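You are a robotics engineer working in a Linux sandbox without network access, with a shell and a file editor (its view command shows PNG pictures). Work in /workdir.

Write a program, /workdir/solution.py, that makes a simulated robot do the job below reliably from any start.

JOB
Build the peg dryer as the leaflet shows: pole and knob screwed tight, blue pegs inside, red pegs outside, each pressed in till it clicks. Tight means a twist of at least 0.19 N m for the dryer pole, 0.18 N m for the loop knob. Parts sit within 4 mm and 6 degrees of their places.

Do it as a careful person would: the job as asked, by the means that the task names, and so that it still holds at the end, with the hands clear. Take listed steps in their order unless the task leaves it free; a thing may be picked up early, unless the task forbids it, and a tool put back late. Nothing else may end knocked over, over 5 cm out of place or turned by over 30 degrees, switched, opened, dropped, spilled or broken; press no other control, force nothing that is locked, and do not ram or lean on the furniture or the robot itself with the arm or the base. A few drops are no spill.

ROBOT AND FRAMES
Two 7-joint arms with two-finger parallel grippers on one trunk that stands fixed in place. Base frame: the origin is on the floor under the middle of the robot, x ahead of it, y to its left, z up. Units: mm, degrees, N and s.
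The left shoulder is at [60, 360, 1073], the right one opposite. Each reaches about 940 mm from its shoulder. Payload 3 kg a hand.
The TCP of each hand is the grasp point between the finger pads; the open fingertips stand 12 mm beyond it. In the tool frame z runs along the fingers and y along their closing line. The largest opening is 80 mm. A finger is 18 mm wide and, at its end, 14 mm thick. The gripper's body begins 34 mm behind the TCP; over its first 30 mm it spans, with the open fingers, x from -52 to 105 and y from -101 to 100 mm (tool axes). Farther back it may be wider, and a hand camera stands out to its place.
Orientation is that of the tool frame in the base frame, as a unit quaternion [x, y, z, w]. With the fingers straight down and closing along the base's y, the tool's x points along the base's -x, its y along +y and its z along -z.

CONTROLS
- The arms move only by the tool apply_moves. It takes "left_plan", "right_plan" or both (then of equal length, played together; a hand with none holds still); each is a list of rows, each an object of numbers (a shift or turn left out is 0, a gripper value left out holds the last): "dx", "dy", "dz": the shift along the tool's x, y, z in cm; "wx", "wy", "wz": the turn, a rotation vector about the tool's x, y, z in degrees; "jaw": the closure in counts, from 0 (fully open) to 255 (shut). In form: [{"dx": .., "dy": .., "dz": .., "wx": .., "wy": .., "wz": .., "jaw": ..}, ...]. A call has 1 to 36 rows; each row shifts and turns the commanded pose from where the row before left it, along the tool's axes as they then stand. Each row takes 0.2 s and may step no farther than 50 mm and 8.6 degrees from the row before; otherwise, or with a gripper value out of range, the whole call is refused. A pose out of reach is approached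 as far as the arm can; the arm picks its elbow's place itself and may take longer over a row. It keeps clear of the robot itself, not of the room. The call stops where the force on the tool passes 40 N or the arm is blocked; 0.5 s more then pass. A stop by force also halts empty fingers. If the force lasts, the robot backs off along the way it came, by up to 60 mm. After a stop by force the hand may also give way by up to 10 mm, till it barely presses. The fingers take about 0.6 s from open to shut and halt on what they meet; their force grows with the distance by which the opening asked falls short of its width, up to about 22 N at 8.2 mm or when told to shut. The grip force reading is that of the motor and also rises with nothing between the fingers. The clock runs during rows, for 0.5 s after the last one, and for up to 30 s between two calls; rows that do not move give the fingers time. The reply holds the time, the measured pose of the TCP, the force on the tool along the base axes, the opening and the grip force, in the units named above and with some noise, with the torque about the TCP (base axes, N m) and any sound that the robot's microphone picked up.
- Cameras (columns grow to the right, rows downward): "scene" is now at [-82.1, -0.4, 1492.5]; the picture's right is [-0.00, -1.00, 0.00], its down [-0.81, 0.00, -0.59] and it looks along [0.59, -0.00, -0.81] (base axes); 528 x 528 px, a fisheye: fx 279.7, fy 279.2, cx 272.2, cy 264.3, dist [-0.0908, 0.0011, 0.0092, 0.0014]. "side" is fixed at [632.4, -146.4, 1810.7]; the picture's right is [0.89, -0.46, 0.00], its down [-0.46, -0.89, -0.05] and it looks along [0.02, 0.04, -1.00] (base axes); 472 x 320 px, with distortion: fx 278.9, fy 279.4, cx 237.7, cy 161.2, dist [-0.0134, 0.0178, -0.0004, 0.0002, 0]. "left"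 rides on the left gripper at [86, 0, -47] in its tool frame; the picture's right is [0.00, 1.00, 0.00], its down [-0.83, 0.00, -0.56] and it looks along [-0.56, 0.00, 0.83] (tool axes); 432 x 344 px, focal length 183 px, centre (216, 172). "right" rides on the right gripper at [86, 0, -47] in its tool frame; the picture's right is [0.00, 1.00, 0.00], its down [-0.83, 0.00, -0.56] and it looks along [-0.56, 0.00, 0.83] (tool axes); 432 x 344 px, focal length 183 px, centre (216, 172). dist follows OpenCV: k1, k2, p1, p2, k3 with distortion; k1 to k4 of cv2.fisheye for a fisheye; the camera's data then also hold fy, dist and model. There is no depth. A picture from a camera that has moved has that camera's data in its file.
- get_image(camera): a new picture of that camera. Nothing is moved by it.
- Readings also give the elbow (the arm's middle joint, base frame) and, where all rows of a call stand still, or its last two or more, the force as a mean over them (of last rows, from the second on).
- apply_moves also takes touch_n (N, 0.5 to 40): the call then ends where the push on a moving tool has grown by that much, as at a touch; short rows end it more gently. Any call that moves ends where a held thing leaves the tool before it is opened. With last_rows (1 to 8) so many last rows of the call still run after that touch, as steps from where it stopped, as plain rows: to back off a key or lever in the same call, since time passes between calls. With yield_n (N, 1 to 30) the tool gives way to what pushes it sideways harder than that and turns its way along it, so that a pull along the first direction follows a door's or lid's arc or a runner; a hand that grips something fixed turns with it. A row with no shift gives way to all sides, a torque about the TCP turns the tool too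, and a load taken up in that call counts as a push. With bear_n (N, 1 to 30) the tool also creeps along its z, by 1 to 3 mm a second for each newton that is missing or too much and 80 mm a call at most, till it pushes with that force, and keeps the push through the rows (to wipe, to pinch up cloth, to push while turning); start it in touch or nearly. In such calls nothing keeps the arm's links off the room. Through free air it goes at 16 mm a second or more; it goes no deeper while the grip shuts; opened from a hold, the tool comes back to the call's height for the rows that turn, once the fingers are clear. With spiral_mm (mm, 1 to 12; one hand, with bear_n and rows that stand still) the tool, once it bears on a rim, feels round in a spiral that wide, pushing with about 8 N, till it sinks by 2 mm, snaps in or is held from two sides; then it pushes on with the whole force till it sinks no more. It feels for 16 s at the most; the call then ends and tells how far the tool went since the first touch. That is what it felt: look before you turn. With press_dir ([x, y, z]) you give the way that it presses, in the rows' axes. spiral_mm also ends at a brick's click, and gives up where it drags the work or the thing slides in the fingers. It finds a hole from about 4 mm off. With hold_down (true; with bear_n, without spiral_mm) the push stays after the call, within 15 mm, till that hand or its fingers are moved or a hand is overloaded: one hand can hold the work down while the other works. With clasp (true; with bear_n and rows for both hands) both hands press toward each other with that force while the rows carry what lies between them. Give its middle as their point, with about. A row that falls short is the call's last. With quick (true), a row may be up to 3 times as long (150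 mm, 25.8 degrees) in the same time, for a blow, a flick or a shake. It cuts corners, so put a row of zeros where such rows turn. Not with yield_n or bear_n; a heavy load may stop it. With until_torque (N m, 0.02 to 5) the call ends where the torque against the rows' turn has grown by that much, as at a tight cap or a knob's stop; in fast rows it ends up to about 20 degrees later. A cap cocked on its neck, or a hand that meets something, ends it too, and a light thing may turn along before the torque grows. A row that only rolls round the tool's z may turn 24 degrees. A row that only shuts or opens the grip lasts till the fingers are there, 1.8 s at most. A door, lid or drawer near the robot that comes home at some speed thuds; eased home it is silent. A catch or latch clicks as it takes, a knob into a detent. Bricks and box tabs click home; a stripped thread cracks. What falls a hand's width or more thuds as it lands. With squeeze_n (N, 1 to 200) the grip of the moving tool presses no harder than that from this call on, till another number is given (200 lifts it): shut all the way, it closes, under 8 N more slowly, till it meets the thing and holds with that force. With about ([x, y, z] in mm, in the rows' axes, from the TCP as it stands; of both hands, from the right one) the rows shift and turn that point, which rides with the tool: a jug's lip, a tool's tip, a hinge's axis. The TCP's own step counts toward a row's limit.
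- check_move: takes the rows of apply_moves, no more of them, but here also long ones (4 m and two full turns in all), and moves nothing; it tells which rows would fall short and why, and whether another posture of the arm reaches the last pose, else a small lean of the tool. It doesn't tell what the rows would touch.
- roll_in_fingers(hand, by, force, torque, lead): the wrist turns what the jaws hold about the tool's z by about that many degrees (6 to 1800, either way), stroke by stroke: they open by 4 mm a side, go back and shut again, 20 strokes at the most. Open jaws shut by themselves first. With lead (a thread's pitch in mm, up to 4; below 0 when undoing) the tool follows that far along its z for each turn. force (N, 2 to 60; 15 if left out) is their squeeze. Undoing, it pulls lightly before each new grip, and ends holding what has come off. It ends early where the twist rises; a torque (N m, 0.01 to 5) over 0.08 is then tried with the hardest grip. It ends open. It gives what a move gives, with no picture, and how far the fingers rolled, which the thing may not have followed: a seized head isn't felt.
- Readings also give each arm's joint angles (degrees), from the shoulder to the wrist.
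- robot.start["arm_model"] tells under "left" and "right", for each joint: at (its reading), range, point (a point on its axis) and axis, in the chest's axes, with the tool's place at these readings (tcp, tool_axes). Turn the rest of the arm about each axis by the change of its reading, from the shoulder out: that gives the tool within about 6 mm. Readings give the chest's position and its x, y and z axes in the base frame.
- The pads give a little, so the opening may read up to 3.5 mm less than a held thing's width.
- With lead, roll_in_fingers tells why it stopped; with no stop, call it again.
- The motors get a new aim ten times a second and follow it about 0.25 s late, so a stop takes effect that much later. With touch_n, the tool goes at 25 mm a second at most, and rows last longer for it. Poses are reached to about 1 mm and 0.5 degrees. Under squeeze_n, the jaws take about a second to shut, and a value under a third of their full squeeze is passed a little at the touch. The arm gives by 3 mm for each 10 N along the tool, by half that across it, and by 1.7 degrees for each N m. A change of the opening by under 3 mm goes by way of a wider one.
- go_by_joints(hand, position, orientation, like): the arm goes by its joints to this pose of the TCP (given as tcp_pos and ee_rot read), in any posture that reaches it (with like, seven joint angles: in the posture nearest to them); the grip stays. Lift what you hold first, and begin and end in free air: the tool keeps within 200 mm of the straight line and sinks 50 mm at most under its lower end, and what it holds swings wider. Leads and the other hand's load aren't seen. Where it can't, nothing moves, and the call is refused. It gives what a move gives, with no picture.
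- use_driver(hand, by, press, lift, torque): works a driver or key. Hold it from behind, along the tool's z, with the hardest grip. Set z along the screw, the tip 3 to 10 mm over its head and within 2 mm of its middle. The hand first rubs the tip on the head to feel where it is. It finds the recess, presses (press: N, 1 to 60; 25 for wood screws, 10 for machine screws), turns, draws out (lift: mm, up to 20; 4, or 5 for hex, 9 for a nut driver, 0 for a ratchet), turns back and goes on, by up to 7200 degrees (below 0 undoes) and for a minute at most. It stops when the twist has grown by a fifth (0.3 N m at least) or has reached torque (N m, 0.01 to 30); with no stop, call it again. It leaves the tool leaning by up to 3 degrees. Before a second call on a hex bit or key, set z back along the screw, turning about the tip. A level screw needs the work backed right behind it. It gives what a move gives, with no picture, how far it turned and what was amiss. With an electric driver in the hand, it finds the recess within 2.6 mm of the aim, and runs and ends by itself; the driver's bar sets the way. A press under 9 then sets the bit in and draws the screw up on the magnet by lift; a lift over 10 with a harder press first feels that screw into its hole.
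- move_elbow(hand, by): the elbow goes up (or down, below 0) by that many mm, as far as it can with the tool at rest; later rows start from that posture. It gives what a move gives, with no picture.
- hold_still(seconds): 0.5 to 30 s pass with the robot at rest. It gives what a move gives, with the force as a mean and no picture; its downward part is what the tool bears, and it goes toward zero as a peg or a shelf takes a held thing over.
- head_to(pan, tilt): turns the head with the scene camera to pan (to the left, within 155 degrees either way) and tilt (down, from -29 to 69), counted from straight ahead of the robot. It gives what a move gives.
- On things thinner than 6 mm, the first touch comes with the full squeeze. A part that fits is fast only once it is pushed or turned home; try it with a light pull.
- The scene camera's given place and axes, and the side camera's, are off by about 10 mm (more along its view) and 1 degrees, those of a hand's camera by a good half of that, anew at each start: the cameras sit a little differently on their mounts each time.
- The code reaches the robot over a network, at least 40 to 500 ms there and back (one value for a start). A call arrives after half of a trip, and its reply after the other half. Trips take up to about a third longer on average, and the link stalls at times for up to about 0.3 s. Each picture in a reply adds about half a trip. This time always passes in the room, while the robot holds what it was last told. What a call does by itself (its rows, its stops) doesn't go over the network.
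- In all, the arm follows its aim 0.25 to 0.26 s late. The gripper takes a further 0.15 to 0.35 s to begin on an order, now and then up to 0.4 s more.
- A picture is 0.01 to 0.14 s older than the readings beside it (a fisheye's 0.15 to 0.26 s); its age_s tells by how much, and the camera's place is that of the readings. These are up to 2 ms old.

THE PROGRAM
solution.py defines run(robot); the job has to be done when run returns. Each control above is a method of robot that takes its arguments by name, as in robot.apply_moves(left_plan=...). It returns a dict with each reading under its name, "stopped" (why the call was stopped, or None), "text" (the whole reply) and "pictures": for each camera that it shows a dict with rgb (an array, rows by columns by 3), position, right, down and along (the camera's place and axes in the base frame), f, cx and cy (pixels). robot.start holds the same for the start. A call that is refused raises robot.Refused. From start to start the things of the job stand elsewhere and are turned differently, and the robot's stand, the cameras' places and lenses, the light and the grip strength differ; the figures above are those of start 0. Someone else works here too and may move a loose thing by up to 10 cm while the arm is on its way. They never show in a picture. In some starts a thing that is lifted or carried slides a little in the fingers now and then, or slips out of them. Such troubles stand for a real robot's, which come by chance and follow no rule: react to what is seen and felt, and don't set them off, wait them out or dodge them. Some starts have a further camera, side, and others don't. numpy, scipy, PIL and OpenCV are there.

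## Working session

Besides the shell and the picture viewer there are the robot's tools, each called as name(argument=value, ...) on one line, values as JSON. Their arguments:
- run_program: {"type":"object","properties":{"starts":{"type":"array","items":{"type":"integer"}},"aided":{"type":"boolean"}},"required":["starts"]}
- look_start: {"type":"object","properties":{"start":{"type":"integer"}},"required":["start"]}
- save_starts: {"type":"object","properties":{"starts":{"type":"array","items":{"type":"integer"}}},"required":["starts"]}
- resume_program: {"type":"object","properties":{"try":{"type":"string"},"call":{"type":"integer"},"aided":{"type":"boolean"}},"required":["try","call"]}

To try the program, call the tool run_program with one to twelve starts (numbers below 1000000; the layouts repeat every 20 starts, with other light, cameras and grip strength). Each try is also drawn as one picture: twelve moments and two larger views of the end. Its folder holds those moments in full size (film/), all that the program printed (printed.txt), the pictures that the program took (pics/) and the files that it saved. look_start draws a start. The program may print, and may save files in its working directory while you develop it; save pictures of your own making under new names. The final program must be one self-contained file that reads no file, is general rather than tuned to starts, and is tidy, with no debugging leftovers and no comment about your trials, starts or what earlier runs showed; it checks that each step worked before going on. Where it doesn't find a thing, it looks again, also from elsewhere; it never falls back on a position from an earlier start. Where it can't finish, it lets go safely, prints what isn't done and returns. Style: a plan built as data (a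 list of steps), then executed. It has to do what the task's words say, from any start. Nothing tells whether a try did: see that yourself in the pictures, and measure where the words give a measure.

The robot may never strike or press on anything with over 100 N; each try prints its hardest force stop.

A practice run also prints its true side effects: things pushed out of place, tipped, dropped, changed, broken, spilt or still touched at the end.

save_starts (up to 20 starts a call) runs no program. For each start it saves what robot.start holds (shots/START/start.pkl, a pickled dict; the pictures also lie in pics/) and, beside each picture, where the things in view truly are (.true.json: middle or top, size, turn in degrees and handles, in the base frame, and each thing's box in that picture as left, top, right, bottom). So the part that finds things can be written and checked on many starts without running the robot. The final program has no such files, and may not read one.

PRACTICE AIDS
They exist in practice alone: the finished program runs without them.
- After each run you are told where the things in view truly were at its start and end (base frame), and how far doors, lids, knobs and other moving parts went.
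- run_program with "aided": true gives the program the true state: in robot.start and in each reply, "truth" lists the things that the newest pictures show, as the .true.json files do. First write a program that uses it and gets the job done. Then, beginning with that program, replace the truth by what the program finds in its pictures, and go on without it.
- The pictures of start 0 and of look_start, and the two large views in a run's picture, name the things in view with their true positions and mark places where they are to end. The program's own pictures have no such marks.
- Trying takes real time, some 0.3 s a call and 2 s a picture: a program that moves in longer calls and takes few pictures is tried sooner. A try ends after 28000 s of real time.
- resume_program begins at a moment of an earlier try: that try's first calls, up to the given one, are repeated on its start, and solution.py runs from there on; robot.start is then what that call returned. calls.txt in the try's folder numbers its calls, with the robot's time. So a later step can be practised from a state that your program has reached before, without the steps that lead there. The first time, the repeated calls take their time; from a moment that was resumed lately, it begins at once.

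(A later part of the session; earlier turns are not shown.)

run_program(starts=[20,21,22,23,24,25,26,27], aided=true)

```text
start 20: the program ran to its end; ended at 784 s after 352 calls; force stops 0; side effects: none; picture: runs/025_start20/film.png
truly, at the start (base frame, mm): weighted foot middle [765.0, -39.0, 767.0], turned -89.0 degrees; drip dish middle [828.0, -263.0, 758.0], turned -89.0 degrees; square hub middle [633.0, 125.0, 760.0], turned -89.0 degrees; lock disc middle [632.0, 220.0, 753.0], turned -89.0 degrees; dryer arm middle [719.0, 241.0, 766.0], turned -89.0 degrees; dryer arm middle [771.0, 242.0, 766.0], turned -89.0 degrees; dryer arm middle [823.0, 242.0, 766.0], turned -89.0 degrees; dryer arm middle [875.0, 243.0, 766.0], turned -89.0 degrees; dryer pole middle [839.0, -413.0, 855.0], turned -89.0 degrees; loop knob middle [631.0, 310.0, 770.0], turned -89.0 degrees; fork peg middle [631.0, -372.0, 790.0], turned -89.0 degrees; fork peg middle [676.0, -372.0, 790.0], turned -89.0 degrees; fork peg middle [630.0, -282.0, 790.0], turned -89.0 degrees; fork peg middle [675.0, -237.0, 790.0], turned -89.0 degrees; fork peg middle [631.0, -327.0, 790.0], turned -89.0 degrees; fork peg middle [676.0, -327.0, 790.0], turned -89.0 degrees
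truly, at the end (base frame, mm): weighted foot middle [658.0, -34.0, 767.0], turned -100.0 degrees; drip dish middle [657.0, -33.0, 772.0], turned -99.0 degrees; square hub middle [657.0, -34.0, 922.0], turned -124.0 degrees; lock disc middle [657.0, -33.0, 949.0], turned -104.0 degrees; dryer arm middle [718.0, -76.0, 931.0], turned -34.0 degrees; dryer arm middle [598.0, 8.0, 930.0], turned 144.0 degrees; dryer arm middle [699.0, 26.0, 930.0], turned 56.0 degrees; dryer arm middle [617.0, -95.0, 931.0], turned -124.0 degrees; dryer pole middle [658.0, -34.0, 870.0], turned -67.0 degrees; loop knob middle [658.0, -34.0, 975.0], turned 59.0 degrees; fork peg middle [617.0, -95.0, 924.0], turned -93.0 degrees; fork peg middle [591.0, -133.0, 924.0], turned -94.0 degrees; fork peg middle [598.0, 8.0, 924.0], turned -95.0 degrees; fork peg middle [756.0, -102.0, 924.0], turned -109.0 degrees; fork peg middle [699.0, 26.0, 924.0], turned -124.0 degrees; fork peg middle [724.0, 64.0, 924.0], turned -98.0 degrees
: press in the red peg on arm 3
== STEP 27 press in the red peg on arm 4 (call 339, t 755, cpu 80)
    plan 0.0s None
    plan 0.0s red peg [ 676. -372.  790.] tilt 0 right cost 0 width 20 yaw 30 lean 0
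  #340 t759 R15 [676.0, -372.2, 884.7] yaw 30 tilt 0.2 F [0.0, -0.2, -0.3] T [0.0, 0.01, 0.01] w 36.4 q7 -36 sw 5 
  #341 look right
    locate red peg moved 0.45 scores 1.0 1.0 any 0.84 supports [0.91, 0.91] [ 675.67 -372.03  756.76   -0.  ] (est-true [-0.3 -0.  -0.2] tilt 0)
  #342 t763 R15 [675.6, -371.2, 825.2] yaw 30 tilt 0.2 F [-0.3, 0.5, -0.1] T [-0.04, 0.02, 0.0] w 36.4 q7 -37 sw 6 
  #343 look right
    locate red peg moved 0.69 scores 1.0 1.0 any 0.84 supports [0.78, 0.78] [ 675.33 -371.44  756.69   -0.  ] (est-true [-0.7  0.6 -0.3] tilt 0)
  #344 t766 R10 [676.6, -372.3, 896.0] yaw 30 tilt 0.2 F [-0.5, -0.5, -0.1] T [-0.03, 0.02, 0.0] w 18.7 q7 -36 sw 5 
  #345 t769 R13 [590.5, -133.4, 1038.4] yaw 26 tilt 0.3 F [1.5, -0.6, 0.1] T [-0.02, 0.02, 0.0] w 18.7 q7 -3 sw 1 
  #346 look right
    load True scores 0.81 0.81 supports [0.86, 0.87] [-1.22  0.43  1.43]  hold-anchor [-0.17  0.06 -0.11 -0.11  0.82  0.  ] (est-true [-0.3 -0.6  0.1] tilt 1) 0.2s
    dryer 0.2s table 748.47 {'foot': 0.79, 'dish': 0.83, 'pole': 0.89, 'hub': 0.79, 'arm': 0.95, 'disc': 0.96} ft[657.7 -34.1] pe[658. -34.] hb[657.8 -34.4 910.5 -34.9   0.5] (est-true [-0.  0. -1.] tilt 0) YAWS foot -100.0 hub -124.0 pole -67.0 knob 59.0
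  #347 t775 R31 TOUCH [591.9, -133.1, 970.1] yaw 26 tilt 0.8 F [-1.5, -0.9, 1.8] T [-0.03, 0.05, 0.01] w 18.7 q7 -3 sw -0 
  #348 t777 R12 TOUCH [592.5, -133.2, 969.0] yaw 26 tilt 0.8 F [-0.6, -0.7, 0.1] T [-0.01, 0.0, 0.0] w 18.7 q7 -3 sw 1 
  #349 t779 R11 TOUCH [591.1, -133.3, 958.4] yaw 26 tilt 0.8 F [0.1, -1.6, 1.3] T [-0.02, 0.01, -0.01] w 18.7 q7 -3 sw 0 >> heard: snap
    lowered red peg off [ 0.59 -0.22 -0.72]
  #350 t782 R8 [589.8, -133.0, 1016.8] yaw 26 tilt 0.8 F [-0.7, 0.7, 0.2] T [-0.04, 0.01, -0.02] w 35.5 q7 -3 sw 0 
  #351 look right
    dryer 0.2s table 748.47 {'foot': 0.9, 'dish': 0.81, 'pole': 0.93, 'hub': 0.82, 'arm': 0.97, 'disc': 0.87} ft[657.8 -34.1] pe[658.  -33.9] hb[657.8 -34.1 910.5 -34.8   0.4] (est-true [ 0.1  0.1 -1. ] tilt 0) YAWS foot -100.0 hub -124.0 pole -67.0 knob 59.0
done: press in the red peg on arm 4
== STEP 28 take the hands away (call 351, t 782, cpu 81)
  #352 t784 R9 [470.8, -401.7, 1047.5] yaw 0 tilt 0.2 F [-0.4, 0.3, 0.3] T [0.01, 0.0, -0.02] w 35.5 q7 -1 sw -6 
done: take the hands away
== END t 784 cpu 81

start 21: the program ran to its end; ended at 923 s after 370 calls; force stops 0; side effects: none; picture: runs/025_start21/film.png
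truly, at the start (base frame, mm): weighted foot middle [758.0, -24.0, 767.0], turned -89.0 degrees; drip dish middle [821.0, -248.0, 758.0], turned -89.0 degrees; square hub middle [625.0, 139.0, 760.0], turned -89.0 degrees; lock disc middle [624.0, 234.0, 753.0], turned -89.0 degrees; dryer arm middle [711.0, 256.0, 766.0], turned -89.0 degrees; dryer arm middle [763.0, 256.0, 766.0], turned -89.0 degrees; dryer arm middle [815.0, 257.0, 766.0], turned -89.0 degrees; dryer arm middle [867.0, 258.0, 766.0], turned -89.0 degrees; dryer pole middle [833.0, -398.0, 855.0], turned -89.0 degrees; loop knob middle [623.0, 324.0, 770.0], turned -89.0 degrees; fork peg middle [625.0, -358.0, 790.0], turned -89.0 degrees; fork peg middle [670.0, -358.0, 790.0], turned -89.0 degrees; fork peg middle [624.0, -268.0, 790.0], turned -89.0 degrees; fork peg middle [668.0, -223.0, 790.0], turned -89.0 degrees; fork peg middle [624.0, -313.0, 790.0], turned -89.0 degrees; fork peg middle [669.0, -313.0, 790.0], turned -89.0 degrees
truly, at the end (base frame, mm): weighted foot middle [658.0, -31.0, 767.0], turned -96.0 degrees; drip dish middle [658.0, -31.0, 772.0], turned -94.0 degrees; square hub middle [657.0, -31.0, 922.0], turned -117.0 degrees; lock disc middle [657.0, -31.0, 949.0], turned -96.0 degrees; dryer arm middle [723.0, -64.0, 931.0], turned -27.0 degrees; dryer arm middle [592.0, 3.0, 931.0], turned 152.0 degrees; dryer arm middle [690.0, 34.0, 931.0], turned 63.0 degrees; dryer arm middle [624.0, -97.0, 931.0], turned -116.0 degrees; dryer pole middle [658.0, -31.0, 870.0], turned -29.0 degrees; loop knob middle [658.0, -31.0, 975.0], turned 52.0 degrees; fork peg middle [624.0, -97.0, 924.0], turned -116.0 degrees; fork peg middle [604.0, -138.0, 924.0], turned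 -87.0 degrees; fork peg middle [592.0, 3.0, 924.0], turned -87.0 degrees; fork peg middle [764.0, -85.0, 924.0], turned -88.0 degrees; fork peg middle [690.0, 34.0, 924.0], turned -116.0 degrees; fork peg middle [711.0, 75.0, 924.0], turned -102.0 degrees
  #359 look right
    locate red peg moved 2.31 scores 1.0 1.0 any 0.83 supports [0.8, 0.83] [ 670.23 -355.39  756.88    0.  ] (est-true [ 0.2 -0.4 -0.1] tilt 0)
  #360 t899 R16 [671.2, -354.6, 826.3] yaw 90 tilt 0.4 F [-0.4, 0.8, 0.6] T [0.02, 0.0, 0.0] w 35.8 q7 -83 sw -6 
  #361 look right
    locate red peg moved 0.33 scores 1.0 1.0 any 0.86 supports [0.91, 0.91] [ 670.34 -355.09  756.85    0.  ] (est-true [ 0.3 -0.1 -0.1] tilt 0)
  #362 t902 R10 [671.6, -355.7, 896.4] yaw 90 tilt 0.4 F [-0.3, -0.6, -0.5] T [0.02, 0.01, -0.03] w 19.1 q7 -84 sw -6 
  #363 t906 R12 [625.4, -145.3, 1038.6] yaw 90 tilt 0.4 F [0.1, 0.8, 0.0] T [0.01, 0.0, 0.03] w 19.1 q7 -66 sw -5 
  #364 look right
    load True scores 0.75 0.75 supports [0.7, 0.63] [-0.7   0.37  1.25]  hold-anchor [-0.02 -0.21  0.05  0.35  0.7  -0.  ] (est-true [-0.2 -0.3 -0.1] tilt 1) 0.2s
    dryer 0.2s table 748.78 {'foot': 0.58, 'dish': 0.74, 'pole': 0.9, 'hub': 0.86, 'arm': 0.97, 'disc': 0.25} ft[657.7 -31.4] pe[657.8 -31. ] hb[657.3 -31.2 911.3 -26.8   0.1] (est-true [-0.2  0.  -0.2] tilt 0) YAWS foot -96.0 hub -117.0 pole -29.0 knob 52.0
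  #365 t908 R3 [602.8, -135.6, 1038.4] yaw 93 tilt 0.6 F [-0.4, 0.4, 0.1] T [-0.02, 0.0, -0.01] w 19.1 q7 -69 sw -4 
  #366 look right
    load True scores 0.72 0.73 supports [0.58, 0.6] [-0.93  0.36  1.47]  hold-anchor [-0.03 -0.4  -0.09  0.39  0.79 -0.01] (est-true [-0.1  0.2  0. ] tilt 1) 0.2s
    dryer 0.2s table 748.79 {'foot': 0.64, 'dish': 0.71, 'pole': 0.91, 'hub': 0.87, 'arm': 0.83, 'disc': 0.95} ft[657.4 -31.7] pe[657.5 -30.9] hb[657.1 -31.1 911.3 -26.5   0.2] (est-true [-0.4  0.1 -0.2] tilt 0) YAWS foot -96.0 hub -117.0 pole -29.0 knob 52.0
  #367 t915 R31 TOUCH [603.8, -137.6, 959.3] yaw 93 tilt 0.5 F [0.0, 0.6, 2.7] T [-0.01, 0.02, -0.01] w 19.1 q7 -67 sw -5 >> heard: snap
    lowered red peg off [ 1.04 -0.24 -1.72]
  #368 t918 R8 [603.9, -138.0, 1019.2] yaw 93 tilt 0.5 F [0.6, -0.1, -0.4] T [0.0, 0.03, 0.01] w 35.9 q7 -69 sw -4 
  #369 look right
    dryer 0.2s table 748.79 {'foot': 0.57, 'dish': 0.62, 'pole': 0.92, 'hub': 0.83, 'arm': 0.83, 'disc': 0.96} ft[657.7 -31.8] pe[657.8 -31. ] hb[657.3 -31.  911.3 -26.1   0.3] (est-true [-0.2  0.  -0.2] tilt 0) YAWS foot -96.0 hub -117.0 pole -29.0 knob 52.0
done: press in the red peg on arm 4
== STEP 28 take the hands away (call 369, t 918, cpu 80)
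  #370 t922 R14 [471.1, -400.7, 1048.9] yaw 0 tilt 0.3 F [0.4, -0.1, 0.5] T [-0.02, -0.01, 0.0] w 35.9 q7 -9 sw 4 
done: take the hands away
== END t 922 cpu 80

start 22: the program ran to its end; ended at 1227 s after 454 calls; force stops 0; side effects: none; picture: runs/025_start22/film.png
truly, at the start (base frame, mm): weighted foot middle [742.0, -25.0, 767.0], turned -90.0 degrees; drip dish middle [802.0, -250.0, 758.0], turned -90.0 degrees; square hub middle [613.0, 140.0, 760.0], turned -90.0 degrees; lock disc middle [613.0, 235.0, 753.0], turned -90.0 degrees; dryer arm middle [700.0, 255.0, 766.0], turned -90.0 degrees; dryer arm middle [752.0, 255.0, 766.0], turned -90.0 degrees; dryer arm middle [804.0, 255.0, 766.0], turned -90.0 degrees; dryer arm middle [856.0, 255.0, 766.0], turned -90.0 degrees; dryer pole middle [811.0, -400.0, 855.0], turned -90.0 degrees; loop knob middle [613.0, 325.0, 770.0], turned -90.0 degrees; fork peg middle [604.0, -357.0, 790.0], turned -90.0 degrees; fork peg middle [649.0, -357.0, 790.0], turned -90.0 degrees; fork peg middle [604.0, -267.0, 790.0], turned -90.0 degrees; fork peg middle [649.0, -222.0, 790.0], turned -90.0 degrees; fork peg middle [604.0, -312.0, 790.0], turned -90.0 degrees; fork peg middle [649.0, -312.0, 790.0], turned -90.0 degrees
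truly, at the end (base frame, mm): weighted foot middle [657.0, -27.0, 767.0], turned -96.0 degrees; drip dish middle [657.0, -27.0, 772.0], turned -96.0 degrees; square hub middle [658.0, -27.0, 922.0], turned -122.0 degrees; lock disc middle [658.0, -28.0, 949.0], turned -101.0 degrees; dryer arm middle [719.0, -66.0, 931.0], turned -32.0 degrees; dryer arm middle [596.0, 13.0, 931.0], turned 147.0 degrees; dryer arm middle [698.0, 34.0, 931.0], turned 55.0 degrees; dryer arm middle [618.0, -89.0, 930.0], turned -123.0 degrees; dryer pole middle [657.0, -27.0, 870.0], turned -61.0 degrees; loop knob middle [657.0, -27.0, 975.0], turned -60.0 degrees; fork peg middle [618.0, -89.0, 924.0], turned -93.0 degrees; fork peg middle [725.0, 71.0, 924.0], turned -146.0 degrees; fork peg middle [596.0, 13.0, 924.0], turned -93.0 degrees; fork peg middle [758.0, -91.0, 924.0], turned -93.0 degrees; fork peg middle [698.0, 34.0, 924.0], turned -154.0 degrees; fork peg middle [593.0, -127.0, 924.0], turned 42.0 degrees
 locate red peg moved 0.89 scores 1.0 1.0 any 0.79 supports [0.97, 0.97] [ 605.38 -358.43  758.48   -0.  ] (est-true [ 0.4 -0.4  1.5] tilt 0)
  #444 t1201 R14 [605.0, -358.5, 828.1] yaw 90 tilt 0.1 F [-0.9, 0.3, -0.6] T [0.0, 0.05, 0.0] w 35.8 q7 -85 sw -4 
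  #445 look right
    locate red peg moved 0.03 scores 0.98 0.98 any 0.77 supports [0.7, 0.73] [ 605.4  -358.43  758.47   -0.  ] (est-true [ 0.4 -0.4  1.5] tilt 0)
  #446 t1205 R10 [604.9, -360.0, 897.8] yaw 90 tilt 0.1 F [-0.2, 0.0, 0.0] T [-0.01, 0.0, -0.03] w 18.6 q7 -87 sw -3 
  #447 t1208 R13 [591.4, -125.1, 1043.8] yaw 87 tilt 0.3 F [-0.4, 0.5, -0.9] T [0.0, 0.01, 0.01] w 18.6 q7 -61 sw -3 
  #448 look right
    load True scores 0.84 0.84 supports [0.82, 0.89] [-0.77  0.67  1.27]  hold-anchor [ 0.05 -0.01  0.15 -0.18  0.72  0.  ] (est-true [-0.5 -0.5  0.9] tilt 0) 0.4s
    dryer 0.3s table 750.29 {'foot': 0.66, 'dish': 0.62, 'pole': 0.86, 'hub': 0.73, 'arm': 0.79, 'disc': 1.0} ft[657.8 -28.4] pe[657.8 -28. ] hb[657.3 -27.7 912.2 -31.5   1.4] (est-true [ 0.9 -1.   0.9] tilt 0) YAWS foot -96.0 hub -122.0 pole -61.0 knob -60.0
  #449 t1211 R3 [594.0, -127.9, 1042.3] yaw 88 tilt 0.5 F [-0.4, -1.2, 0.2] T [0.04, 0.01, -0.03] w 18.6 q7 -63 sw -3 
  #450 look right
    load True scores 0.84 0.84 supports [0.87, 0.92] [-1.09  0.9   1.01]  hold-anchor [ 0.   -0.03  0.16 -0.03  0.44  0.  ] (est-true [-0.1 -0.3  1.6] tilt 1) 0.3s
    dryer 0.2s table 750.29 {'foot': 0.59, 'dish': 0.56, 'pole': 0.84, 'hub': 0.78, 'arm': 0.88, 'disc': 0.85} ft[657.6 -28.9] pe[657.8 -28.1] hb[657.3 -27.6 912.2 -31.6   1.3] (est-true [ 0.8 -1.1  0.9] tilt 0) YAWS foot -96.0 hub -122.0 pole -61.0 knob -60.0
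  #451 t1219 R31 TOUCH [593.3, -128.2, 961.8] yaw 88 tilt 0.5 F [-0.5, -1.6, 1.3] T [-0.01, 0.0, -0.03] w 18.6 q7 -61 sw -4 >> heard: snap
    lowered red peg off [-0.32  0.21 -1.04]
  #452 t1222 R7 [593.8, -127.4, 1020.5] yaw 88 tilt 0.4 F [0.3, -0.4, 0.6] T [-0.02, 0.03, 0.01] w 36.4 q7 -62 sw -4 
  #453 look right
    dryer 0.2s table 750.29 {'foot': 0.61, 'dish': 0.55, 'pole': 0.86, 'hub': 0.82, 'arm': 0.85, 'disc': 0.85} ft[657.8 -29.3] pe[658.1 -28.2] hb[657.7 -27.5 912.2 -31.7   1.1] (est-true [ 1.1 -1.2  0.9] tilt 0) YAWS foot -96.0 hub -122.0 pole -61.0 knob -60.0
done: press in the red peg on arm 4
== STEP 28 take the hands away (call 453, t 1222, cpu 93)
  #454 t1227 R13 [468.1, -399.7, 1051.5] yaw -0 tilt 0.3 F [0.5, -0.7, -0.6] T [0.01, 0.0, -0.01] w 36.4 q7 -8 sw 3 
done: take the hands away
== END t 1227 cpu 93

start 23: the program ran to its end; ended at 896 s after 338 calls; force stops 0; side effects: none; picture: runs/025_start23/film.png
truly, at the start (base frame, mm): weighted foot middle [750.0, -40.0, 767.0], turned -92.0 degrees; drip dish middle [804.0, -266.0, 758.0], turned -92.0 degrees; square hub middle [625.0, 129.0, 760.0], turned -92.0 degrees; lock disc middle [627.0, 224.0, 753.0], turned -92.0 degrees; dryer arm middle [715.0, 241.0, 766.0], turned -92.0 degrees; dryer arm middle [767.0, 240.0, 766.0], turned -92.0 degrees; dryer arm middle [819.0, 238.0, 766.0], turned -92.0 degrees; dryer arm middle [871.0, 237.0, 766.0], turned -92.0 degrees; dryer pole middle [810.0, -417.0, 855.0], turned -92.0 degrees; loop knob middle [630.0, 314.0, 770.0], turned -92.0 degrees; fork peg middle [604.0, -368.0, 790.0], turned -92.0 degrees; fork peg middle [649.0, -370.0, 790.0], turned -92.0 degrees; fork peg middle [606.0, -278.0,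 790.0], turned -92.0 degrees; fork peg middle [652.0, -235.0, 790.0], turned -92.0 degrees; fork peg middle [605.0, -323.0, 790.0], turned -92.0 degrees; fork peg middle [650.0, -325.0, 790.0], turned -92.0 degrees
truly, at the end (base frame, mm): weighted foot middle [661.0, -35.0, 767.0], turned -97.0 degrees; drip dish middle [661.0, -35.0, 772.0], turned -97.0 degrees; square hub middle [661.0, -35.0, 922.0], turned -119.0 degrees; lock disc middle [662.0, -35.0, 949.0], turned -100.0 degrees; dryer arm middle [726.0, -70.0, 931.0], turned -29.0 degrees; dryer arm middle [597.0, 1.0, 931.0], turned 151.0 degrees; dryer arm middle [698.0, 29.0, 931.0], turned 61.0 degrees; dryer arm middle [626.0, -99.0, 931.0], turned -119.0 degrees; dryer pole middle [661.0, -35.0, 870.0], turned -48.0 degrees; loop knob middle [661.0, -35.0, 975.0], turned 10.0 degrees; fork peg middle [626.0, -99.0, 924.0], turned -105.0 degrees; fork peg middle [603.0, -139.0, 924.0], turned -90.0 degrees; fork peg middle [597.0, 1.0, 924.0], turned -121.0 degrees; fork peg middle [766.0, -92.0, 924.0], turned -91.0 degrees; fork peg middle [698.0, 29.0, 924.0], turned -105.0 degrees; fork peg middle [720.0, 69.0, 924.0], turned -121.0 degrees
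s table 747.97 {'foot': 1.0, 'dish': 0.78, 'pole': 0.0, 'hub': 1.0, 'arm': 0.0, 'disc': 0.84} ft[661.6 -35.1] pe[661.4 -34.9] hb[661.8 -34.8 910.4 -29.3   0.7] (est-true [-0.5  0.1 -1. ] tilt 0) YAWS foot -97.0 hub -119.0 pole -48.0 knob 9.0
done: press in the red peg on arm 3
== STEP 27 press in the red peg on arm 4 (call 327, t 864, cpu 71)
    plan 0.0s None
    plan 0.0s red peg [ 648. -370.  790.] tilt 0 right cost 0 width 20 yaw 90 lean 0
  #328 t869 R15 [648.0, -369.6, 886.0] yaw 90 tilt 0.2 F [0.2, 0.9, 0.0] T [0.02, 0.03, 0.0] w 35.7 q7 -87 sw -5 
  #329 look right
    locate red peg moved 0.15 scores 1.0 1.0 any 0.83 supports [0.79, 0.79] [ 648.38 -369.65  756.59   -0.  ] (est-true [ 0.4 -0.7 -0.4] tilt 0)
  #330 t873 R15 [648.3, -369.6, 826.4] yaw 90 tilt 0.2 F [0.2, 0.3, 0.0] T [-0.02, 0.03, -0.04] w 35.7 q7 -86 sw -5 
  #331 look right
    locate red peg moved 0.62 scores 0.93 0.93 any 0.9 supports [0.64, 0.64] [ 648.25 -369.06  756.48   -0.  ] (est-true [ 0.3 -0.1 -0.5] tilt 0)
  #332 t877 R10 [648.5, -368.8, 897.2] yaw 90 tilt 0.2 F [0.0, 0.5, -0.8] T [-0.05, 0.0, 0.01] w 18.8 q7 -87 sw -4 
  #333 t881 R13 [602.8, -139.9, 1039.9] yaw 91 tilt 0.2 F [-0.1, 0.1, 0.0] T [-0.01, 0.01, 0.01] w 18.8 q7 -67 sw -3 
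  #334 look right
    load True scores 0.7 0.72 supports [0.46, 0.65] [-1.99  0.91  1.53] SLID hold-anchor [-0.  0.  0.  0.  0.  0.] (est-true [ 0.   0.6 -1.2] tilt 1) 0.2s
    dryer 0.2s table 747.97 {'foot': 0.58, 'dish': 0.54, 'pole': 0.82, 'hub': 0.71, 'arm': 0.93, 'disc': 0.83} ft[661.5 -36.4] pe[661.5 -35.5] hb[661.7 -35.1 910.4 -29.4   0.5] (est-true [-0.5 -0.5 -1. ] tilt 0) YAWS foot -97.0 hub -119.0 pole -48.0 knob 9.0
  #335 t888 R31 TOUCH [602.8, -139.8, 960.4] yaw 91 tilt 1.6 F [0.2, 2.4, -0.2] T [-0.06, -0.03, 0.0] w 18.8 q7 -66 sw -6 >> heard: snap
    lowered red peg off [-0.19  1.72 -1.71]
  #336 t891 R7 [602.8, -143.2, 1020.9] yaw 91 tilt 1.7 F [0.3, 0.0, 0.3] T [0.0, 0.0, 0.0] w 35.7 q7 -68 sw -3 
  #337 look right
    dryer 0.2s table 747.97 {'foot': 0.59, 'dish': 0.49, 'pole': 0.89, 'hub': 0.89, 'arm': 0.9, 'disc': 0.82} ft[661.2 -36.3] pe[661.4 -35.1] hb[661.7 -34.4 910.4 -29.5   0.5] (est-true [ 0.4 -0.1 -1. ] tilt 0) YAWS foot -97.0 hub -119.0 pole -48.0 knob 10.0
done: press in the red peg on arm 4
== STEP 28 take the hands away (call 337, t 891, cpu 72)
  #338 t896 R14 [469.8, -399.7, 1048.1] yaw -0 tilt 0.2 F [0.4, -0.2, -0.2] T [-0.01, -0.01, 0.02] w 35.7 q7 -9 sw 4 
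done: take the hands away
== END t 896 cpu 72

start 24: the program ran to its end; ended at 988 s after 368 calls; force stops 0; side effects: none; picture: runs/025_start24/film.png
truly, at the start (base frame, mm): weighted foot middle [760.0, -20.0, 767.0], turned -90.0 degrees; drip dish middle [820.0, -245.0, 758.0], turned -90.0 degrees; square hub middle [630.0, 145.0, 760.0], turned -90.0 degrees; lock disc middle [630.0, 240.0, 753.0], turned -90.0 degrees; dryer arm middle [717.0, 260.0, 766.0], turned -90.0 degrees; dryer arm middle [769.0, 260.0, 766.0], turned -90.0 degrees; dryer arm middle [821.0, 260.0, 766.0], turned -90.0 degrees; dryer arm middle [873.0, 260.0, 766.0], turned -90.0 degrees; dryer pole middle [830.0, -395.0, 855.0], turned -90.0 degrees; loop knob middle [630.0, 330.0, 770.0], turned -90.0 degrees; fork peg middle [622.0, -352.0, 790.0], turned -90.0 degrees; fork peg middle [667.0, -352.0, 790.0], turned -90.0 degrees; fork peg middle [622.0, -262.0, 790.0], turned -90.0 degrees; fork peg middle [667.0, -217.0, 790.0], turned -90.0 degrees; fork peg middle [622.0, -307.0, 790.0], turned -90.0 degrees; fork peg middle [667.0, -307.0, 790.0], turned -90.0 degrees
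truly, at the end (base frame, mm): weighted foot middle [658.0, -29.0, 767.0], turned -95.0 degrees; drip dish middle [658.0, -29.0, 772.0], turned -92.0 degrees; square hub middle [658.0, -30.0, 922.0], turned -116.0 degrees; lock disc middle [658.0, -30.0, 949.0], turned -98.0 degrees; dryer arm middle [724.0, -61.0, 931.0], turned -26.0 degrees; dryer arm middle [592.0, 3.0, 931.0], turned 154.0 degrees; dryer arm middle [690.0, 36.0, 930.0], turned 64.0 degrees; dryer arm middle [626.0, -96.0, 931.0], turned -116.0 degrees; dryer pole middle [658.0, -29.0, 870.0], turned -61.0 degrees; loop knob middle [658.0, -29.0, 975.0], turned 5.0 degrees; fork peg middle [626.0, -96.0, 924.0], turned -116.0 degrees; fork peg middle [605.0, -137.0, 924.0], turned -86.0 degrees; fork peg middle [592.0, 3.0, 924.0], turned -86.0 degrees; fork peg middle [765.0, -81.0, 924.0], turned -86.0 degrees; fork peg middle [690.0, 36.0, 924.0], turned -115.0 degrees; fork peg middle [710.0, 78.0, 924.0], turned -116.0 degrees
 0.97, 'dish': 0.69, 'pole': 0.0, 'hub': 0.95, 'arm': 0.0, 'disc': 0.94} ft[658.5 -29.5] pe[658.6 -29.5] hb[658.5 -30.3 910.9 -26.    0.6] (est-true [ 0.6 -0.5 -0.5] tilt 0) YAWS foot -95.0 hub -116.0 pole -61.0 knob 5.0
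done: press in the red peg on arm 3
== STEP 27 press in the red peg on arm 4 (call 357, t 958, cpu 175)
    plan 0.0s None
    plan 0.0s red peg [ 668. -353.  790.] tilt 0 right cost 0 width 20 yaw 90 lean 0
  #358 t962 R15 [666.0, -351.6, 885.1] yaw 90 tilt 0.0 F [0.0, -0.2, -0.1] T [-0.02, -0.02, -0.01] w 36.6 q7 -84 sw -6 
  #359 look right
    locate red peg moved 0.35 scores 1.0 1.0 any 0.83 supports [0.88, 0.88] [ 667.42 -352.2   757.11   -0.  ] (est-true [ 0.4 -0.2  0.1] tilt 0)
  #360 t966 R14 [668.1, -352.7, 827.6] yaw 90 tilt 0.0 F [0.0, -0.1, 0.6] T [-0.03, -0.02, -0.01] w 36.6 q7 -82 sw -8 
  #361 look right
    locate red peg moved 0.23 scores 0.99 0.99 any 0.85 supports [0.74, 0.74] [ 667.47 -351.98  757.04   -0.  ] (est-true [0.5 0.  0. ] tilt 0)
  #362 t970 R10 [666.5, -351.2, 897.8] yaw 90 tilt 0.2 F [0.7, -0.4, 0.6] T [0.03, 0.01, 0.01] w 18.0 q7 -84 sw -6 
  #363 t974 R13 [605.3, -136.8, 1041.5] yaw 94 tilt 0.0 F [-1.0, 0.2, 0.5] T [-0.03, 0.02, 0.01] w 18.0 q7 -69 sw -5 
  #364 look right
    load True scores 0.78 0.77 supports [0.63, 0.69] [-1.16  0.64  1.05]  hold-anchor [-0.11  0.    0.06 -0.01  0.51  0.  ] (est-true [ 0.2 -0.2  0. ] tilt 0) 0.2s
    dryer 0.2s table 748.78 {'foot': 0.66, 'dish': 0.67, 'pole': 0.95, 'hub': 0.79, 'arm': 0.95, 'disc': 0.95} ft[658.5 -29.5] pe[658.5 -29.1] hb[658.4 -29.5 910.9 -26.    0.3] (est-true [ 0.6 -0.1 -0.5] tilt 0) YAWS foot -95.0 hub -116.0 pole -61.0 knob 5.0
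  #365 t981 R31 TOUCH [605.4, -137.9, 961.8] yaw 94 tilt 0.4 F [-1.1, 0.9, -0.3] T [-0.05, -0.01, 0.03] w 18.0 q7 -67 sw -7 >> heard: snap
    lowered red peg off [-0.37 -0.36 -0.5 ]
  #366 t984 R7 [604.6, -137.8, 1022.2] yaw 94 tilt 0.4 F [-0.1, -0.4, -0.1] T [0.0, 0.0, 0.02] w 36.3 q7 -69 sw -5 
  #367 look right
    dryer 0.2s table 748.78 {'foot': 0.78, 'dish': 0.66, 'pole': 0.89, 'hub': 0.8, 'arm': 0.86, 'disc': 0.87} ft[658.4 -29.6] pe[658.3 -29.2] hb[658.2 -29.5 910.9 -25.8   0.1] (est-true [ 0.3 -0.2 -0.5] tilt 0) YAWS foot -95.0 hub -116.0 pole -61.0 knob 5.0
done: press in the red peg on arm 4
== STEP 28 take the hands away (call 367, t 984, cpu 177)
  #368 t988 R14 [469.1, -400.0, 1048.3] yaw 0 tilt 0.1 F [-1.4, -0.2, 0.6] T [0.0, -0.02, 0.01] w 36.3 q7 -10 sw 5 
done: take the hands away
== END t 988 cpu 177

start 25: the program ran to its end; ended at 953 s after 346 calls; force stops 0; side effects: none; picture: runs/025_start25/film.png
truly, at the start (base frame, mm): weighted foot middle [763.0, -32.0, 767.0], turned -89.0 degrees; drip dish middle [827.0, -256.0, 758.0], turned -89.0 degrees; square hub middle [629.0, 130.0, 760.0], turned -89.0 degrees; lock disc middle [628.0, 225.0, 753.0], turned -89.0 degrees; dryer arm middle [714.0, 247.0, 766.0], turned -89.0 degrees; dryer arm middle [766.0, 248.0, 766.0], turned -89.0 degrees; dryer arm middle [818.0, 249.0, 766.0], turned -89.0 degrees; dryer arm middle [870.0, 250.0, 766.0], turned -89.0 degrees; dryer pole middle [841.0, -406.0, 855.0], turned -89.0 degrees; loop knob middle [626.0, 315.0, 770.0], turned -89.0 degrees; fork peg middle [632.0, -367.0, 790.0], turned -89.0 degrees; fork peg middle [677.0, -367.0, 790.0], turned -89.0 degrees; fork peg middle [630.0, -277.0, 790.0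], turned -89.0 degrees; fork peg middle [674.0, -232.0, 790.0], turned -89.0 degrees; fork peg middle [631.0, -322.0, 790.0], turned -89.0 degrees; fork peg middle [676.0, -322.0, 790.0], turned -89.0 degrees
truly, at the end (base frame, mm): weighted foot middle [661.0, -30.0, 767.0], turned -88.0 degrees; drip dish middle [660.0, -30.0, 772.0], turned -87.0 degrees; square hub middle [661.0, -31.0, 922.0], turned -119.0 degrees; lock disc middle [661.0, -30.0, 949.0], turned -95.0 degrees; dryer arm middle [725.0, -66.0, 931.0], turned -29.0 degrees; dryer arm middle [598.0, 5.0, 930.0], turned 150.0 degrees; dryer arm middle [697.0, 33.0, 930.0], turned 60.0 degrees; dryer arm middle [626.0, -95.0, 931.0], turned -118.0 degrees; dryer pole middle [661.0, -30.0, 870.0], turned -40.0 degrees; loop knob middle [661.0, -30.0, 975.0], turned 5.0 degrees; fork peg middle [626.0, -95.0, 924.0], turned -117.0 degrees; fork peg middle [605.0, -136.0, 924.0], turned -87.0 degrees; fork peg middle [598.0, 5.0, 924.0], turned -119.0 degrees; fork peg middle [766.0, -89.0, 924.0], turned -88.0 degrees; fork peg middle [697.0, 33.0, 924.0], turned -118.0 degrees; fork peg middle [720.0, 73.0, 924.0], turned -119.0 degrees
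ot': 0.92, 'dish': 0.76, 'pole': 0.0, 'hub': 0.9, 'arm': 0.0, 'disc': 0.97} ft[661.1 -30.3] pe[661.1 -30.5] hb[661.1 -31.2 910.8 -28.6   0.5] (est-true [ 0.2 -0.5 -0.4] tilt 0) YAWS foot -88.0 hub -119.0 pole -40.0 knob 5.0
done: press in the red peg on arm 3
== STEP 27 press in the red peg on arm 4 (call 335, t 920, cpu 79)
    plan 0.0s None
    plan 0.0s red peg [ 677. -366.  790.] tilt 0 right cost 0 width 20 yaw 90 lean 0
  #336 t924 R14 [677.8, -365.9, 884.9] yaw 90 tilt 0.1 F [0.0, -0.1, 0.5] T [-0.02, 0.01, -0.01] w 35.8 q7 -86 sw -6 
  #337 look right
    locate red peg moved 0.33 scores 1.0 1.0 any 0.8 supports [0.87, 0.87] [ 677.36 -366.66  756.75   -0.  ] (est-true [ 0.4 -0.7 -0.3] tilt 0)
  #338 t929 R14 [677.1, -365.8, 826.0] yaw 90 tilt 0.1 F [0.3, -0.8, 0.6] T [-0.02, 0.0, -0.02] w 35.8 q7 -84 sw -7 
  #339 look right
    locate red peg moved 0.43 scores 0.99 0.99 any 0.87 supports [0.82, 0.82] [ 677.23 -366.25  756.69   -0.  ] (est-true [ 0.2 -0.3 -0.3] tilt 0)
  #340 t933 R10 [676.7, -366.3, 896.4] yaw 90 tilt 0.1 F [-0.1, -0.4, -0.8] T [0.03, 0.02, 0.0] w 19.0 q7 -86 sw -6 
  #341 t937 R13 [604.1, -134.0, 1041.1] yaw 91 tilt 0.2 F [1.0, 0.3, -0.3] T [-0.03, -0.02, -0.01] w 19.0 q7 -66 sw -4 
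  #342 look right
    load True scores 0.72 0.71 supports [0.62, 0.63] [-1.8   0.76  1.47]  hold-anchor [-0.18  0.01  0.    0.07  0.51  0.  ] (est-true [ 0.1 -0.5 -0.5] tilt 0) 0.2s
    dryer 0.2s table 748.67 {'foot': 0.58, 'dish': 0.61, 'pole': 0.86, 'hub': 0.68, 'arm': 0.95, 'disc': 0.83} ft[660.9 -30.8] pe[660.9 -30.4] hb[661.  -30.9 910.8 -28.8   0.4] (est-true [-0.1 -0.4 -0.4] tilt 0) YAWS foot -88.0 hub -119.0 pole -40.0 knob 5.0
  #343 t945 R31 TOUCH [604.3, -135.4, 959.0] yaw 91 tilt 0.7 F [0.4, -0.6, 2.4] T [0.02, -0.02, 0.03] w 19.0 q7 -65 sw -6 >> heard: snap
    lowered red peg off [ 0.29  0.56 -1.99]
  #344 t948 R8 [604.8, -135.9, 1018.6] yaw 91 tilt 0.7 F [0.2, -0.7, 1.0] T [0.02, -0.01, 0.02] w 35.8 q7 -66 sw -4 
  #345 look right
    dryer 0.2s table 748.67 {'foot': 0.68, 'dish': 0.63, 'pole': 0.9, 'hub': 0.65, 'arm': 0.88, 'disc': 0.78} ft[661.1 -30.7] pe[661.  -30.1] hb[661.3 -30.4 910.8 -28.6   0.1] (est-true [ 0.1 -0.1 -0.4] tilt 0) YAWS foot -88.0 hub -119.0 pole -40.0 knob 5.0
done: press in the red peg on arm 4
== STEP 28 take the hands away (call 345, t 948, cpu 80)
  #346 t953 R14 [470.4, -399.4, 1049.5] yaw 0 tilt 0.2 F [-0.4, 0.4, -0.2] T [0.01, 0.01, -0.01] w 35.8 q7 -9 sw 4 
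done: take the hands away
== END t 953 cpu 80

start 26: the program ran to its end; ended at 793 s after 347 calls; force stops 0; side effects: none; picture: runs/025_start26/film.png
truly, at the start (base frame, mm): weighted foot middle [760.0, -20.0, 767.0], turned -90.0 degrees; drip dish middle [820.0, -245.0, 758.0], turned -90.0 degrees; square hub middle [630.0, 145.0, 760.0], turned -90.0 degrees; lock disc middle [630.0, 240.0, 753.0], turned -90.0 degrees; dryer arm middle [717.0, 260.0, 766.0], turned -90.0 degrees; dryer arm middle [769.0, 260.0, 766.0], turned -90.0 degrees; dryer arm middle [821.0, 260.0, 766.0], turned -90.0 degrees; dryer arm middle [873.0, 260.0, 766.0], turned -90.0 degrees; dryer pole middle [830.0, -395.0, 855.0], turned -90.0 degrees; loop knob middle [630.0, 330.0, 770.0], turned -90.0 degrees; fork peg middle [622.0, -352.0, 790.0], turned -90.0 degrees; fork peg middle [667.0, -352.0, 790.0], turned -90.0 degrees; fork peg middle [622.0, -262.0, 790.0], turned -90.0 degrees; fork peg middle [667.0, -217.0, 790.0], turned -90.0 degrees; fork peg middle [622.0, -307.0, 790.0], turned -90.0 degrees; fork peg middle [667.0, -307.0, 790.0], turned -90.0 degrees
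truly, at the end (base frame, mm): weighted foot middle [660.0, -31.0, 767.0], turned -98.0 degrees; drip dish middle [661.0, -31.0, 772.0], turned -96.0 degrees; square hub middle [660.0, -32.0, 922.0], turned -118.0 degrees; lock disc middle [660.0, -31.0, 949.0], turned -98.0 degrees; dryer arm middle [725.0, -67.0, 931.0], turned -28.0 degrees; dryer arm middle [596.0, 4.0, 931.0], turned 151.0 degrees; dryer arm middle [694.0, 33.0, 931.0], turned 62.0 degrees; dryer arm middle [627.0, -97.0, 931.0], turned -117.0 degrees; dryer pole middle [660.0, -31.0, 870.0], turned -61.0 degrees; loop knob middle [660.0, -31.0, 975.0], turned 53.0 degrees; fork peg middle [627.0, -97.0, 924.0], turned -103.0 degrees; fork peg middle [606.0, -138.0, 924.0], turned -87.0 degrees; fork peg middle [596.0, 4.0, 924.0], turned -87.0 degrees; fork peg middle [765.0, -88.0, 924.0], turned -88.0 degrees; fork peg middle [694.0, 33.0, 924.0], turned -118.0 degrees; fork peg middle [715.0, 74.0, 924.0], turned -118.0 degrees
{'foot': 0.98, 'dish': 0.72, 'pole': 0.0, 'hub': 0.81, 'arm': 0.0, 'disc': 0.85} ft[659.7 -31.1] pe[659.7 -31.4] hb[659.9 -32.3 910.8 -27.1   0.3] (est-true [-0.3 -0.4 -0.5] tilt 0) YAWS foot -98.0 hub -118.0 pole -61.0 knob 52.0
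done: press in the red peg on arm 3
== STEP 27 press in the red peg on arm 4 (call 336, t 766, cpu 81)
    plan 0.0s None
    plan 0.0s red peg [ 667. -353.  790.] tilt 0 right cost 0 width 20 yaw 90 lean 0
  #337 t770 R15 [667.2, -352.3, 886.0] yaw 90 tilt 0.1 F [0.4, -1.0, -0.6] T [0.02, 0.02, -0.03] w 36.5 q7 -84 sw -7 
  #338 look right
    locate red peg moved 1.43 scores 1.0 1.0 any 0.85 supports [0.81, 0.79] [ 667.47 -351.22  756.9    -0.  ] (est-true [ 0.5 -0.2 -0.1] tilt 0)
  #339 t774 R14 [667.6, -352.3, 825.0] yaw 90 tilt 0.1 F [-0.7, -0.3, 0.3] T [-0.01, 0.0, 0.02] w 36.5 q7 -82 sw -7 
  #340 look right
    locate red peg moved 0.54 scores 0.82 0.82 any 0.9 supports [0.72, 0.65] [ 667.33 -350.7   756.82   -0.  ] (est-true [ 0.3  0.3 -0.2] tilt 0)
  #341 t777 R10 [667.6, -351.1, 896.6] yaw 90 tilt 0.1 F [0.4, 0.5, 0.5] T [-0.02, 0.02, -0.03] w 18.8 q7 -84 sw -7 
  #342 t780 R12 [605.9, -140.7, 1038.2] yaw 93 tilt 0.1 F [-0.1, -0.7, 0.1] T [0.0, 0.01, 0.01] w 18.8 q7 -68 sw -4 
  #343 look right
    load True scores 0.74 0.74 supports [0.56, 0.62] [-1.36  0.93  1.23]  hold-anchor [-0.04  0.02  0.21 -0.09  0.64 -0.  ] (est-true [ 0.2 -0.4 -0.2] tilt 0) 0.2s
    dryer 0.2s table 748.47 {'foot': 0.61, 'dish': 0.49, 'pole': 0.87, 'hub': 0.72, 'arm': 0.91, 'disc': 0.79} ft[661.2 -31.6] pe[660.6 -31.5] hb[660.8 -31.9 910.8 -27.7   0.2] (est-true [ 0.7 -0.5 -0.5] tilt 0) YAWS foot -98.0 hub -118.0 pole -61.0 knob 52.0
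  #344 t786 R31 TOUCH [606.0, -139.8, 958.7] yaw 93 tilt 0.7 F [0.5, 1.1, 0.6] T [0.02, 0.02, -0.02] w 18.8 q7 -66 sw -6 >> heard: snap
    lowered red peg off [-0.39  0.26 -1.16]
  #345 t789 R7 [605.8, -140.2, 1018.3] yaw 93 tilt 0.6 F [1.1, -0.8, 0.0] T [0.01, -0.03, 0.0] w 35.6 q7 -68 sw -5 
  #346 look right
    dryer 0.2s table 748.48 {'foot': 0.54, 'dish': 0.56, 'pole': 0.8, 'hub': 0.67, 'arm': 0.9, 'disc': 0.81} ft[660.3 -33.1] pe[660.1 -32. ] hb[660.4 -32.1 910.8 -27.7   0.1] (est-true [ 0.1 -1.  -0.5] tilt 0) YAWS foot -98.0 hub -118.0 pole -61.0 knob 53.0
done: press in the red peg on arm 4
== STEP 28 take the hands away (call 346, t 789, cpu 82)
  #347 t793 R14 [468.6, -399.0, 1047.4] yaw -0 tilt 0.2 F [-1.2, 0.0, 0.1] T [0.03, 0.01, 0.0] w 35.6 q7 -9 sw 5 
done: take the hands away
== END t 793 cpu 82

start 27: the program ran to its end; ended at 936 s after 345 calls; force stops 0; side effects: none; picture: runs/025_start27/film.png
truly, at the start (base frame, mm): weighted foot middle [757.0, -28.0, 767.0], turned -90.0 degrees; drip dish middle [818.0, -253.0, 758.0], turned -90.0 degrees; square hub middle [626.0, 136.0, 760.0], turned -90.0 degrees; lock disc middle [626.0, 231.0, 753.0], turned -90.0 degrees; dryer arm middle [712.0, 252.0, 766.0], turned -90.0 degrees; dryer arm middle [764.0, 252.0, 766.0], turned -90.0 degrees; dryer arm middle [816.0, 252.0, 766.0], turned -90.0 degrees; dryer arm middle [868.0, 253.0, 766.0], turned -90.0 degrees; dryer pole middle [829.0, -403.0, 855.0], turned -90.0 degrees; loop knob middle [625.0, 321.0, 770.0], turned -90.0 degrees; fork peg middle [622.0, -361.0, 790.0], turned -90.0 degrees; fork peg middle [667.0, -361.0, 790.0], turned -90.0 degrees; fork peg middle [621.0, -271.0, 790.0], turned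 -90.0 degrees; fork peg middle [666.0, -226.0, 790.0], turned -90.0 degrees; fork peg middle [621.0, -316.0, 790.0], turned -90.0 degrees; fork peg middle [666.0, -316.0, 790.0], turned -90.0 degrees
truly, at the end (base frame, mm): weighted foot middle [660.0, -31.0, 767.0], turned -90.0 degrees; drip dish middle [661.0, -31.0, 772.0], turned -88.0 degrees; square hub middle [661.0, -31.0, 922.0], turned -118.0 degrees; lock disc middle [660.0, -31.0, 949.0], turned -96.0 degrees; dryer arm middle [725.0, -67.0, 931.0], turned -29.0 degrees; dryer arm middle [596.0, 4.0, 930.0], turned 151.0 degrees; dryer arm middle [696.0, 33.0, 930.0], turned 61.0 degrees; dryer arm middle [626.0, -95.0, 930.0], turned -118.0 degrees; dryer pole middle [660.0, -31.0, 870.0], turned -57.0 degrees; loop knob middle [661.0, -31.0, 975.0], turned 52.0 degrees; fork peg middle [626.0, -95.0, 924.0], turned -118.0 degrees; fork peg middle [604.0, -136.0, 924.0], turned -88.0 degrees; fork peg middle [596.0, 4.0, 924.0], turned -88.0 degrees; fork peg middle [765.0, -89.0, 924.0], turned -88.0 degrees; fork peg middle [696.0, 33.0, 924.0], turned -118.0 degrees; fork peg middle [718.0, 74.0, 924.0], turned -119.0 degrees
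look right
    locate red peg moved 0.34 scores 1.0 1.0 any 0.86 supports [0.88, 0.88] [ 666.79 -361.48  756.75    0.  ] (est-true [-0.2 -0.5 -0.2] tilt 0)
  #335 t910 R15 [666.2, -361.0, 826.2] yaw 90 tilt 0.0 F [0.5, 0.1, 0.9] T [-0.02, -0.01, -0.01] w 35.8 q7 -83 sw -7 
  #336 look right
    locate red peg moved 0.57 scores 1.0 1.0 any 0.9 supports [0.95, 0.95] [ 666.85 -360.92  756.68    0.  ] (est-true [-0.1  0.1 -0.3] tilt 0)
  #337 t914 R10 [666.8, -361.6, 895.2] yaw 90 tilt 0.0 F [-0.1, 0.7, 0.0] T [0.0, 0.02, -0.01] w 18.8 q7 -85 sw -6 
  #338 t917 R12 [629.4, -146.9, 1039.7] yaw 90 tilt 0.0 F [1.0, 0.9, -0.6] T [-0.01, -0.02, 0.0] w 18.8 q7 -66 sw -6 
  #339 look right
    load True scores 0.73 0.73 supports [0.66, 0.71] [-1.1   0.25  1.52]  hold-anchor [-0.22  0.08 -0.14 -0.18  0.61 -0.  ] (est-true [ 0.2  0.  -0.8] tilt 1) 0.2s
    dryer 0.2s table 749.01 {'foot': 0.68, 'dish': 0.71, 'pole': 0.91, 'hub': 1.0, 'arm': 0.96, 'disc': 0.93} ft[660.5 -31.5] pe[660.4 -31.3] hb[660.7 -31.5 910.9 -28.6   0.3] (est-true [ 0.4 -0.3 -0.3] tilt 0) YAWS foot -90.0 hub -118.0 pole -57.0 knob 52.0
  #340 t920 R3 [603.4, -138.1, 1039.1] yaw 92 tilt 0.5 F [0.9, 0.9, -0.2] T [0.03, -0.01, 0.01] w 18.8 q7 -67 sw -4 
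  #341 look right
    load True scores 0.69 0.69 supports [0.52, 0.55] [-1.09  0.26  1.28]  hold-anchor [-0.22  0.13 -0.16 -0.09  0.61 -0.  ] (est-true [ 0.5  0.  -0.3] tilt 1) 0.3s
    dryer 0.2s table 749.01 {'foot': 0.7, 'dish': 0.72, 'pole': 0.95, 'hub': 0.76, 'arm': 0.93, 'disc': 0.89} ft[660.8 -31.6] pe[660.7 -31.3] hb[661.  -31.4 910.9 -28.3   0.2] (est-true [ 0.7 -0.3 -0.3] tilt 0) YAWS foot -90.0 hub -118.0 pole -57.0 knob 52.0
  #342 t928 R31 TOUCH [604.0, -135.4, 959.8] yaw 92 tilt 0.6 F [-0.9, -1.0, 0.9] T [-0.02, -0.08, 0.02] w 18.8 q7 -64 sw -6 >> heard: snap
    lowered red peg off [ 0.45  0.83 -0.62]
  #343 t931 R8 [602.5, -134.4, 1020.5] yaw 92 tilt 0.6 F [0.4, -0.3, 0.1] T [0.0, 0.02, -0.01] w 35.8 q7 -66 sw -5 
  #344 look right
    dryer 0.2s table 749.01 {'foot': 0.8, 'dish': 0.7, 'pole': 0.95, 'hub': 0.78, 'arm': 0.94, 'disc': 0.91} ft[660.7 -31.1] pe[660.5 -30.8] hb[660.9 -30.9 910.9 -28.1   0.2] (est-true [ 0.5  0.2 -0.3] tilt 0) YAWS foot -90.0 hub -118.0 pole -57.0 knob 52.0
done: press in the red peg on arm 4
== STEP 28 take the hands away (call 344, t 931, cpu 82)
  #345 t936 R14 [469.9, -398.5, 1048.9] yaw -0 tilt 0.2 F [0.2, 0.1, 0.2] T [-0.03, -0.01, -0.05] w 35.8 q7 -9 sw 4 
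done: take the hands away
== END t 936 cpu 82
```

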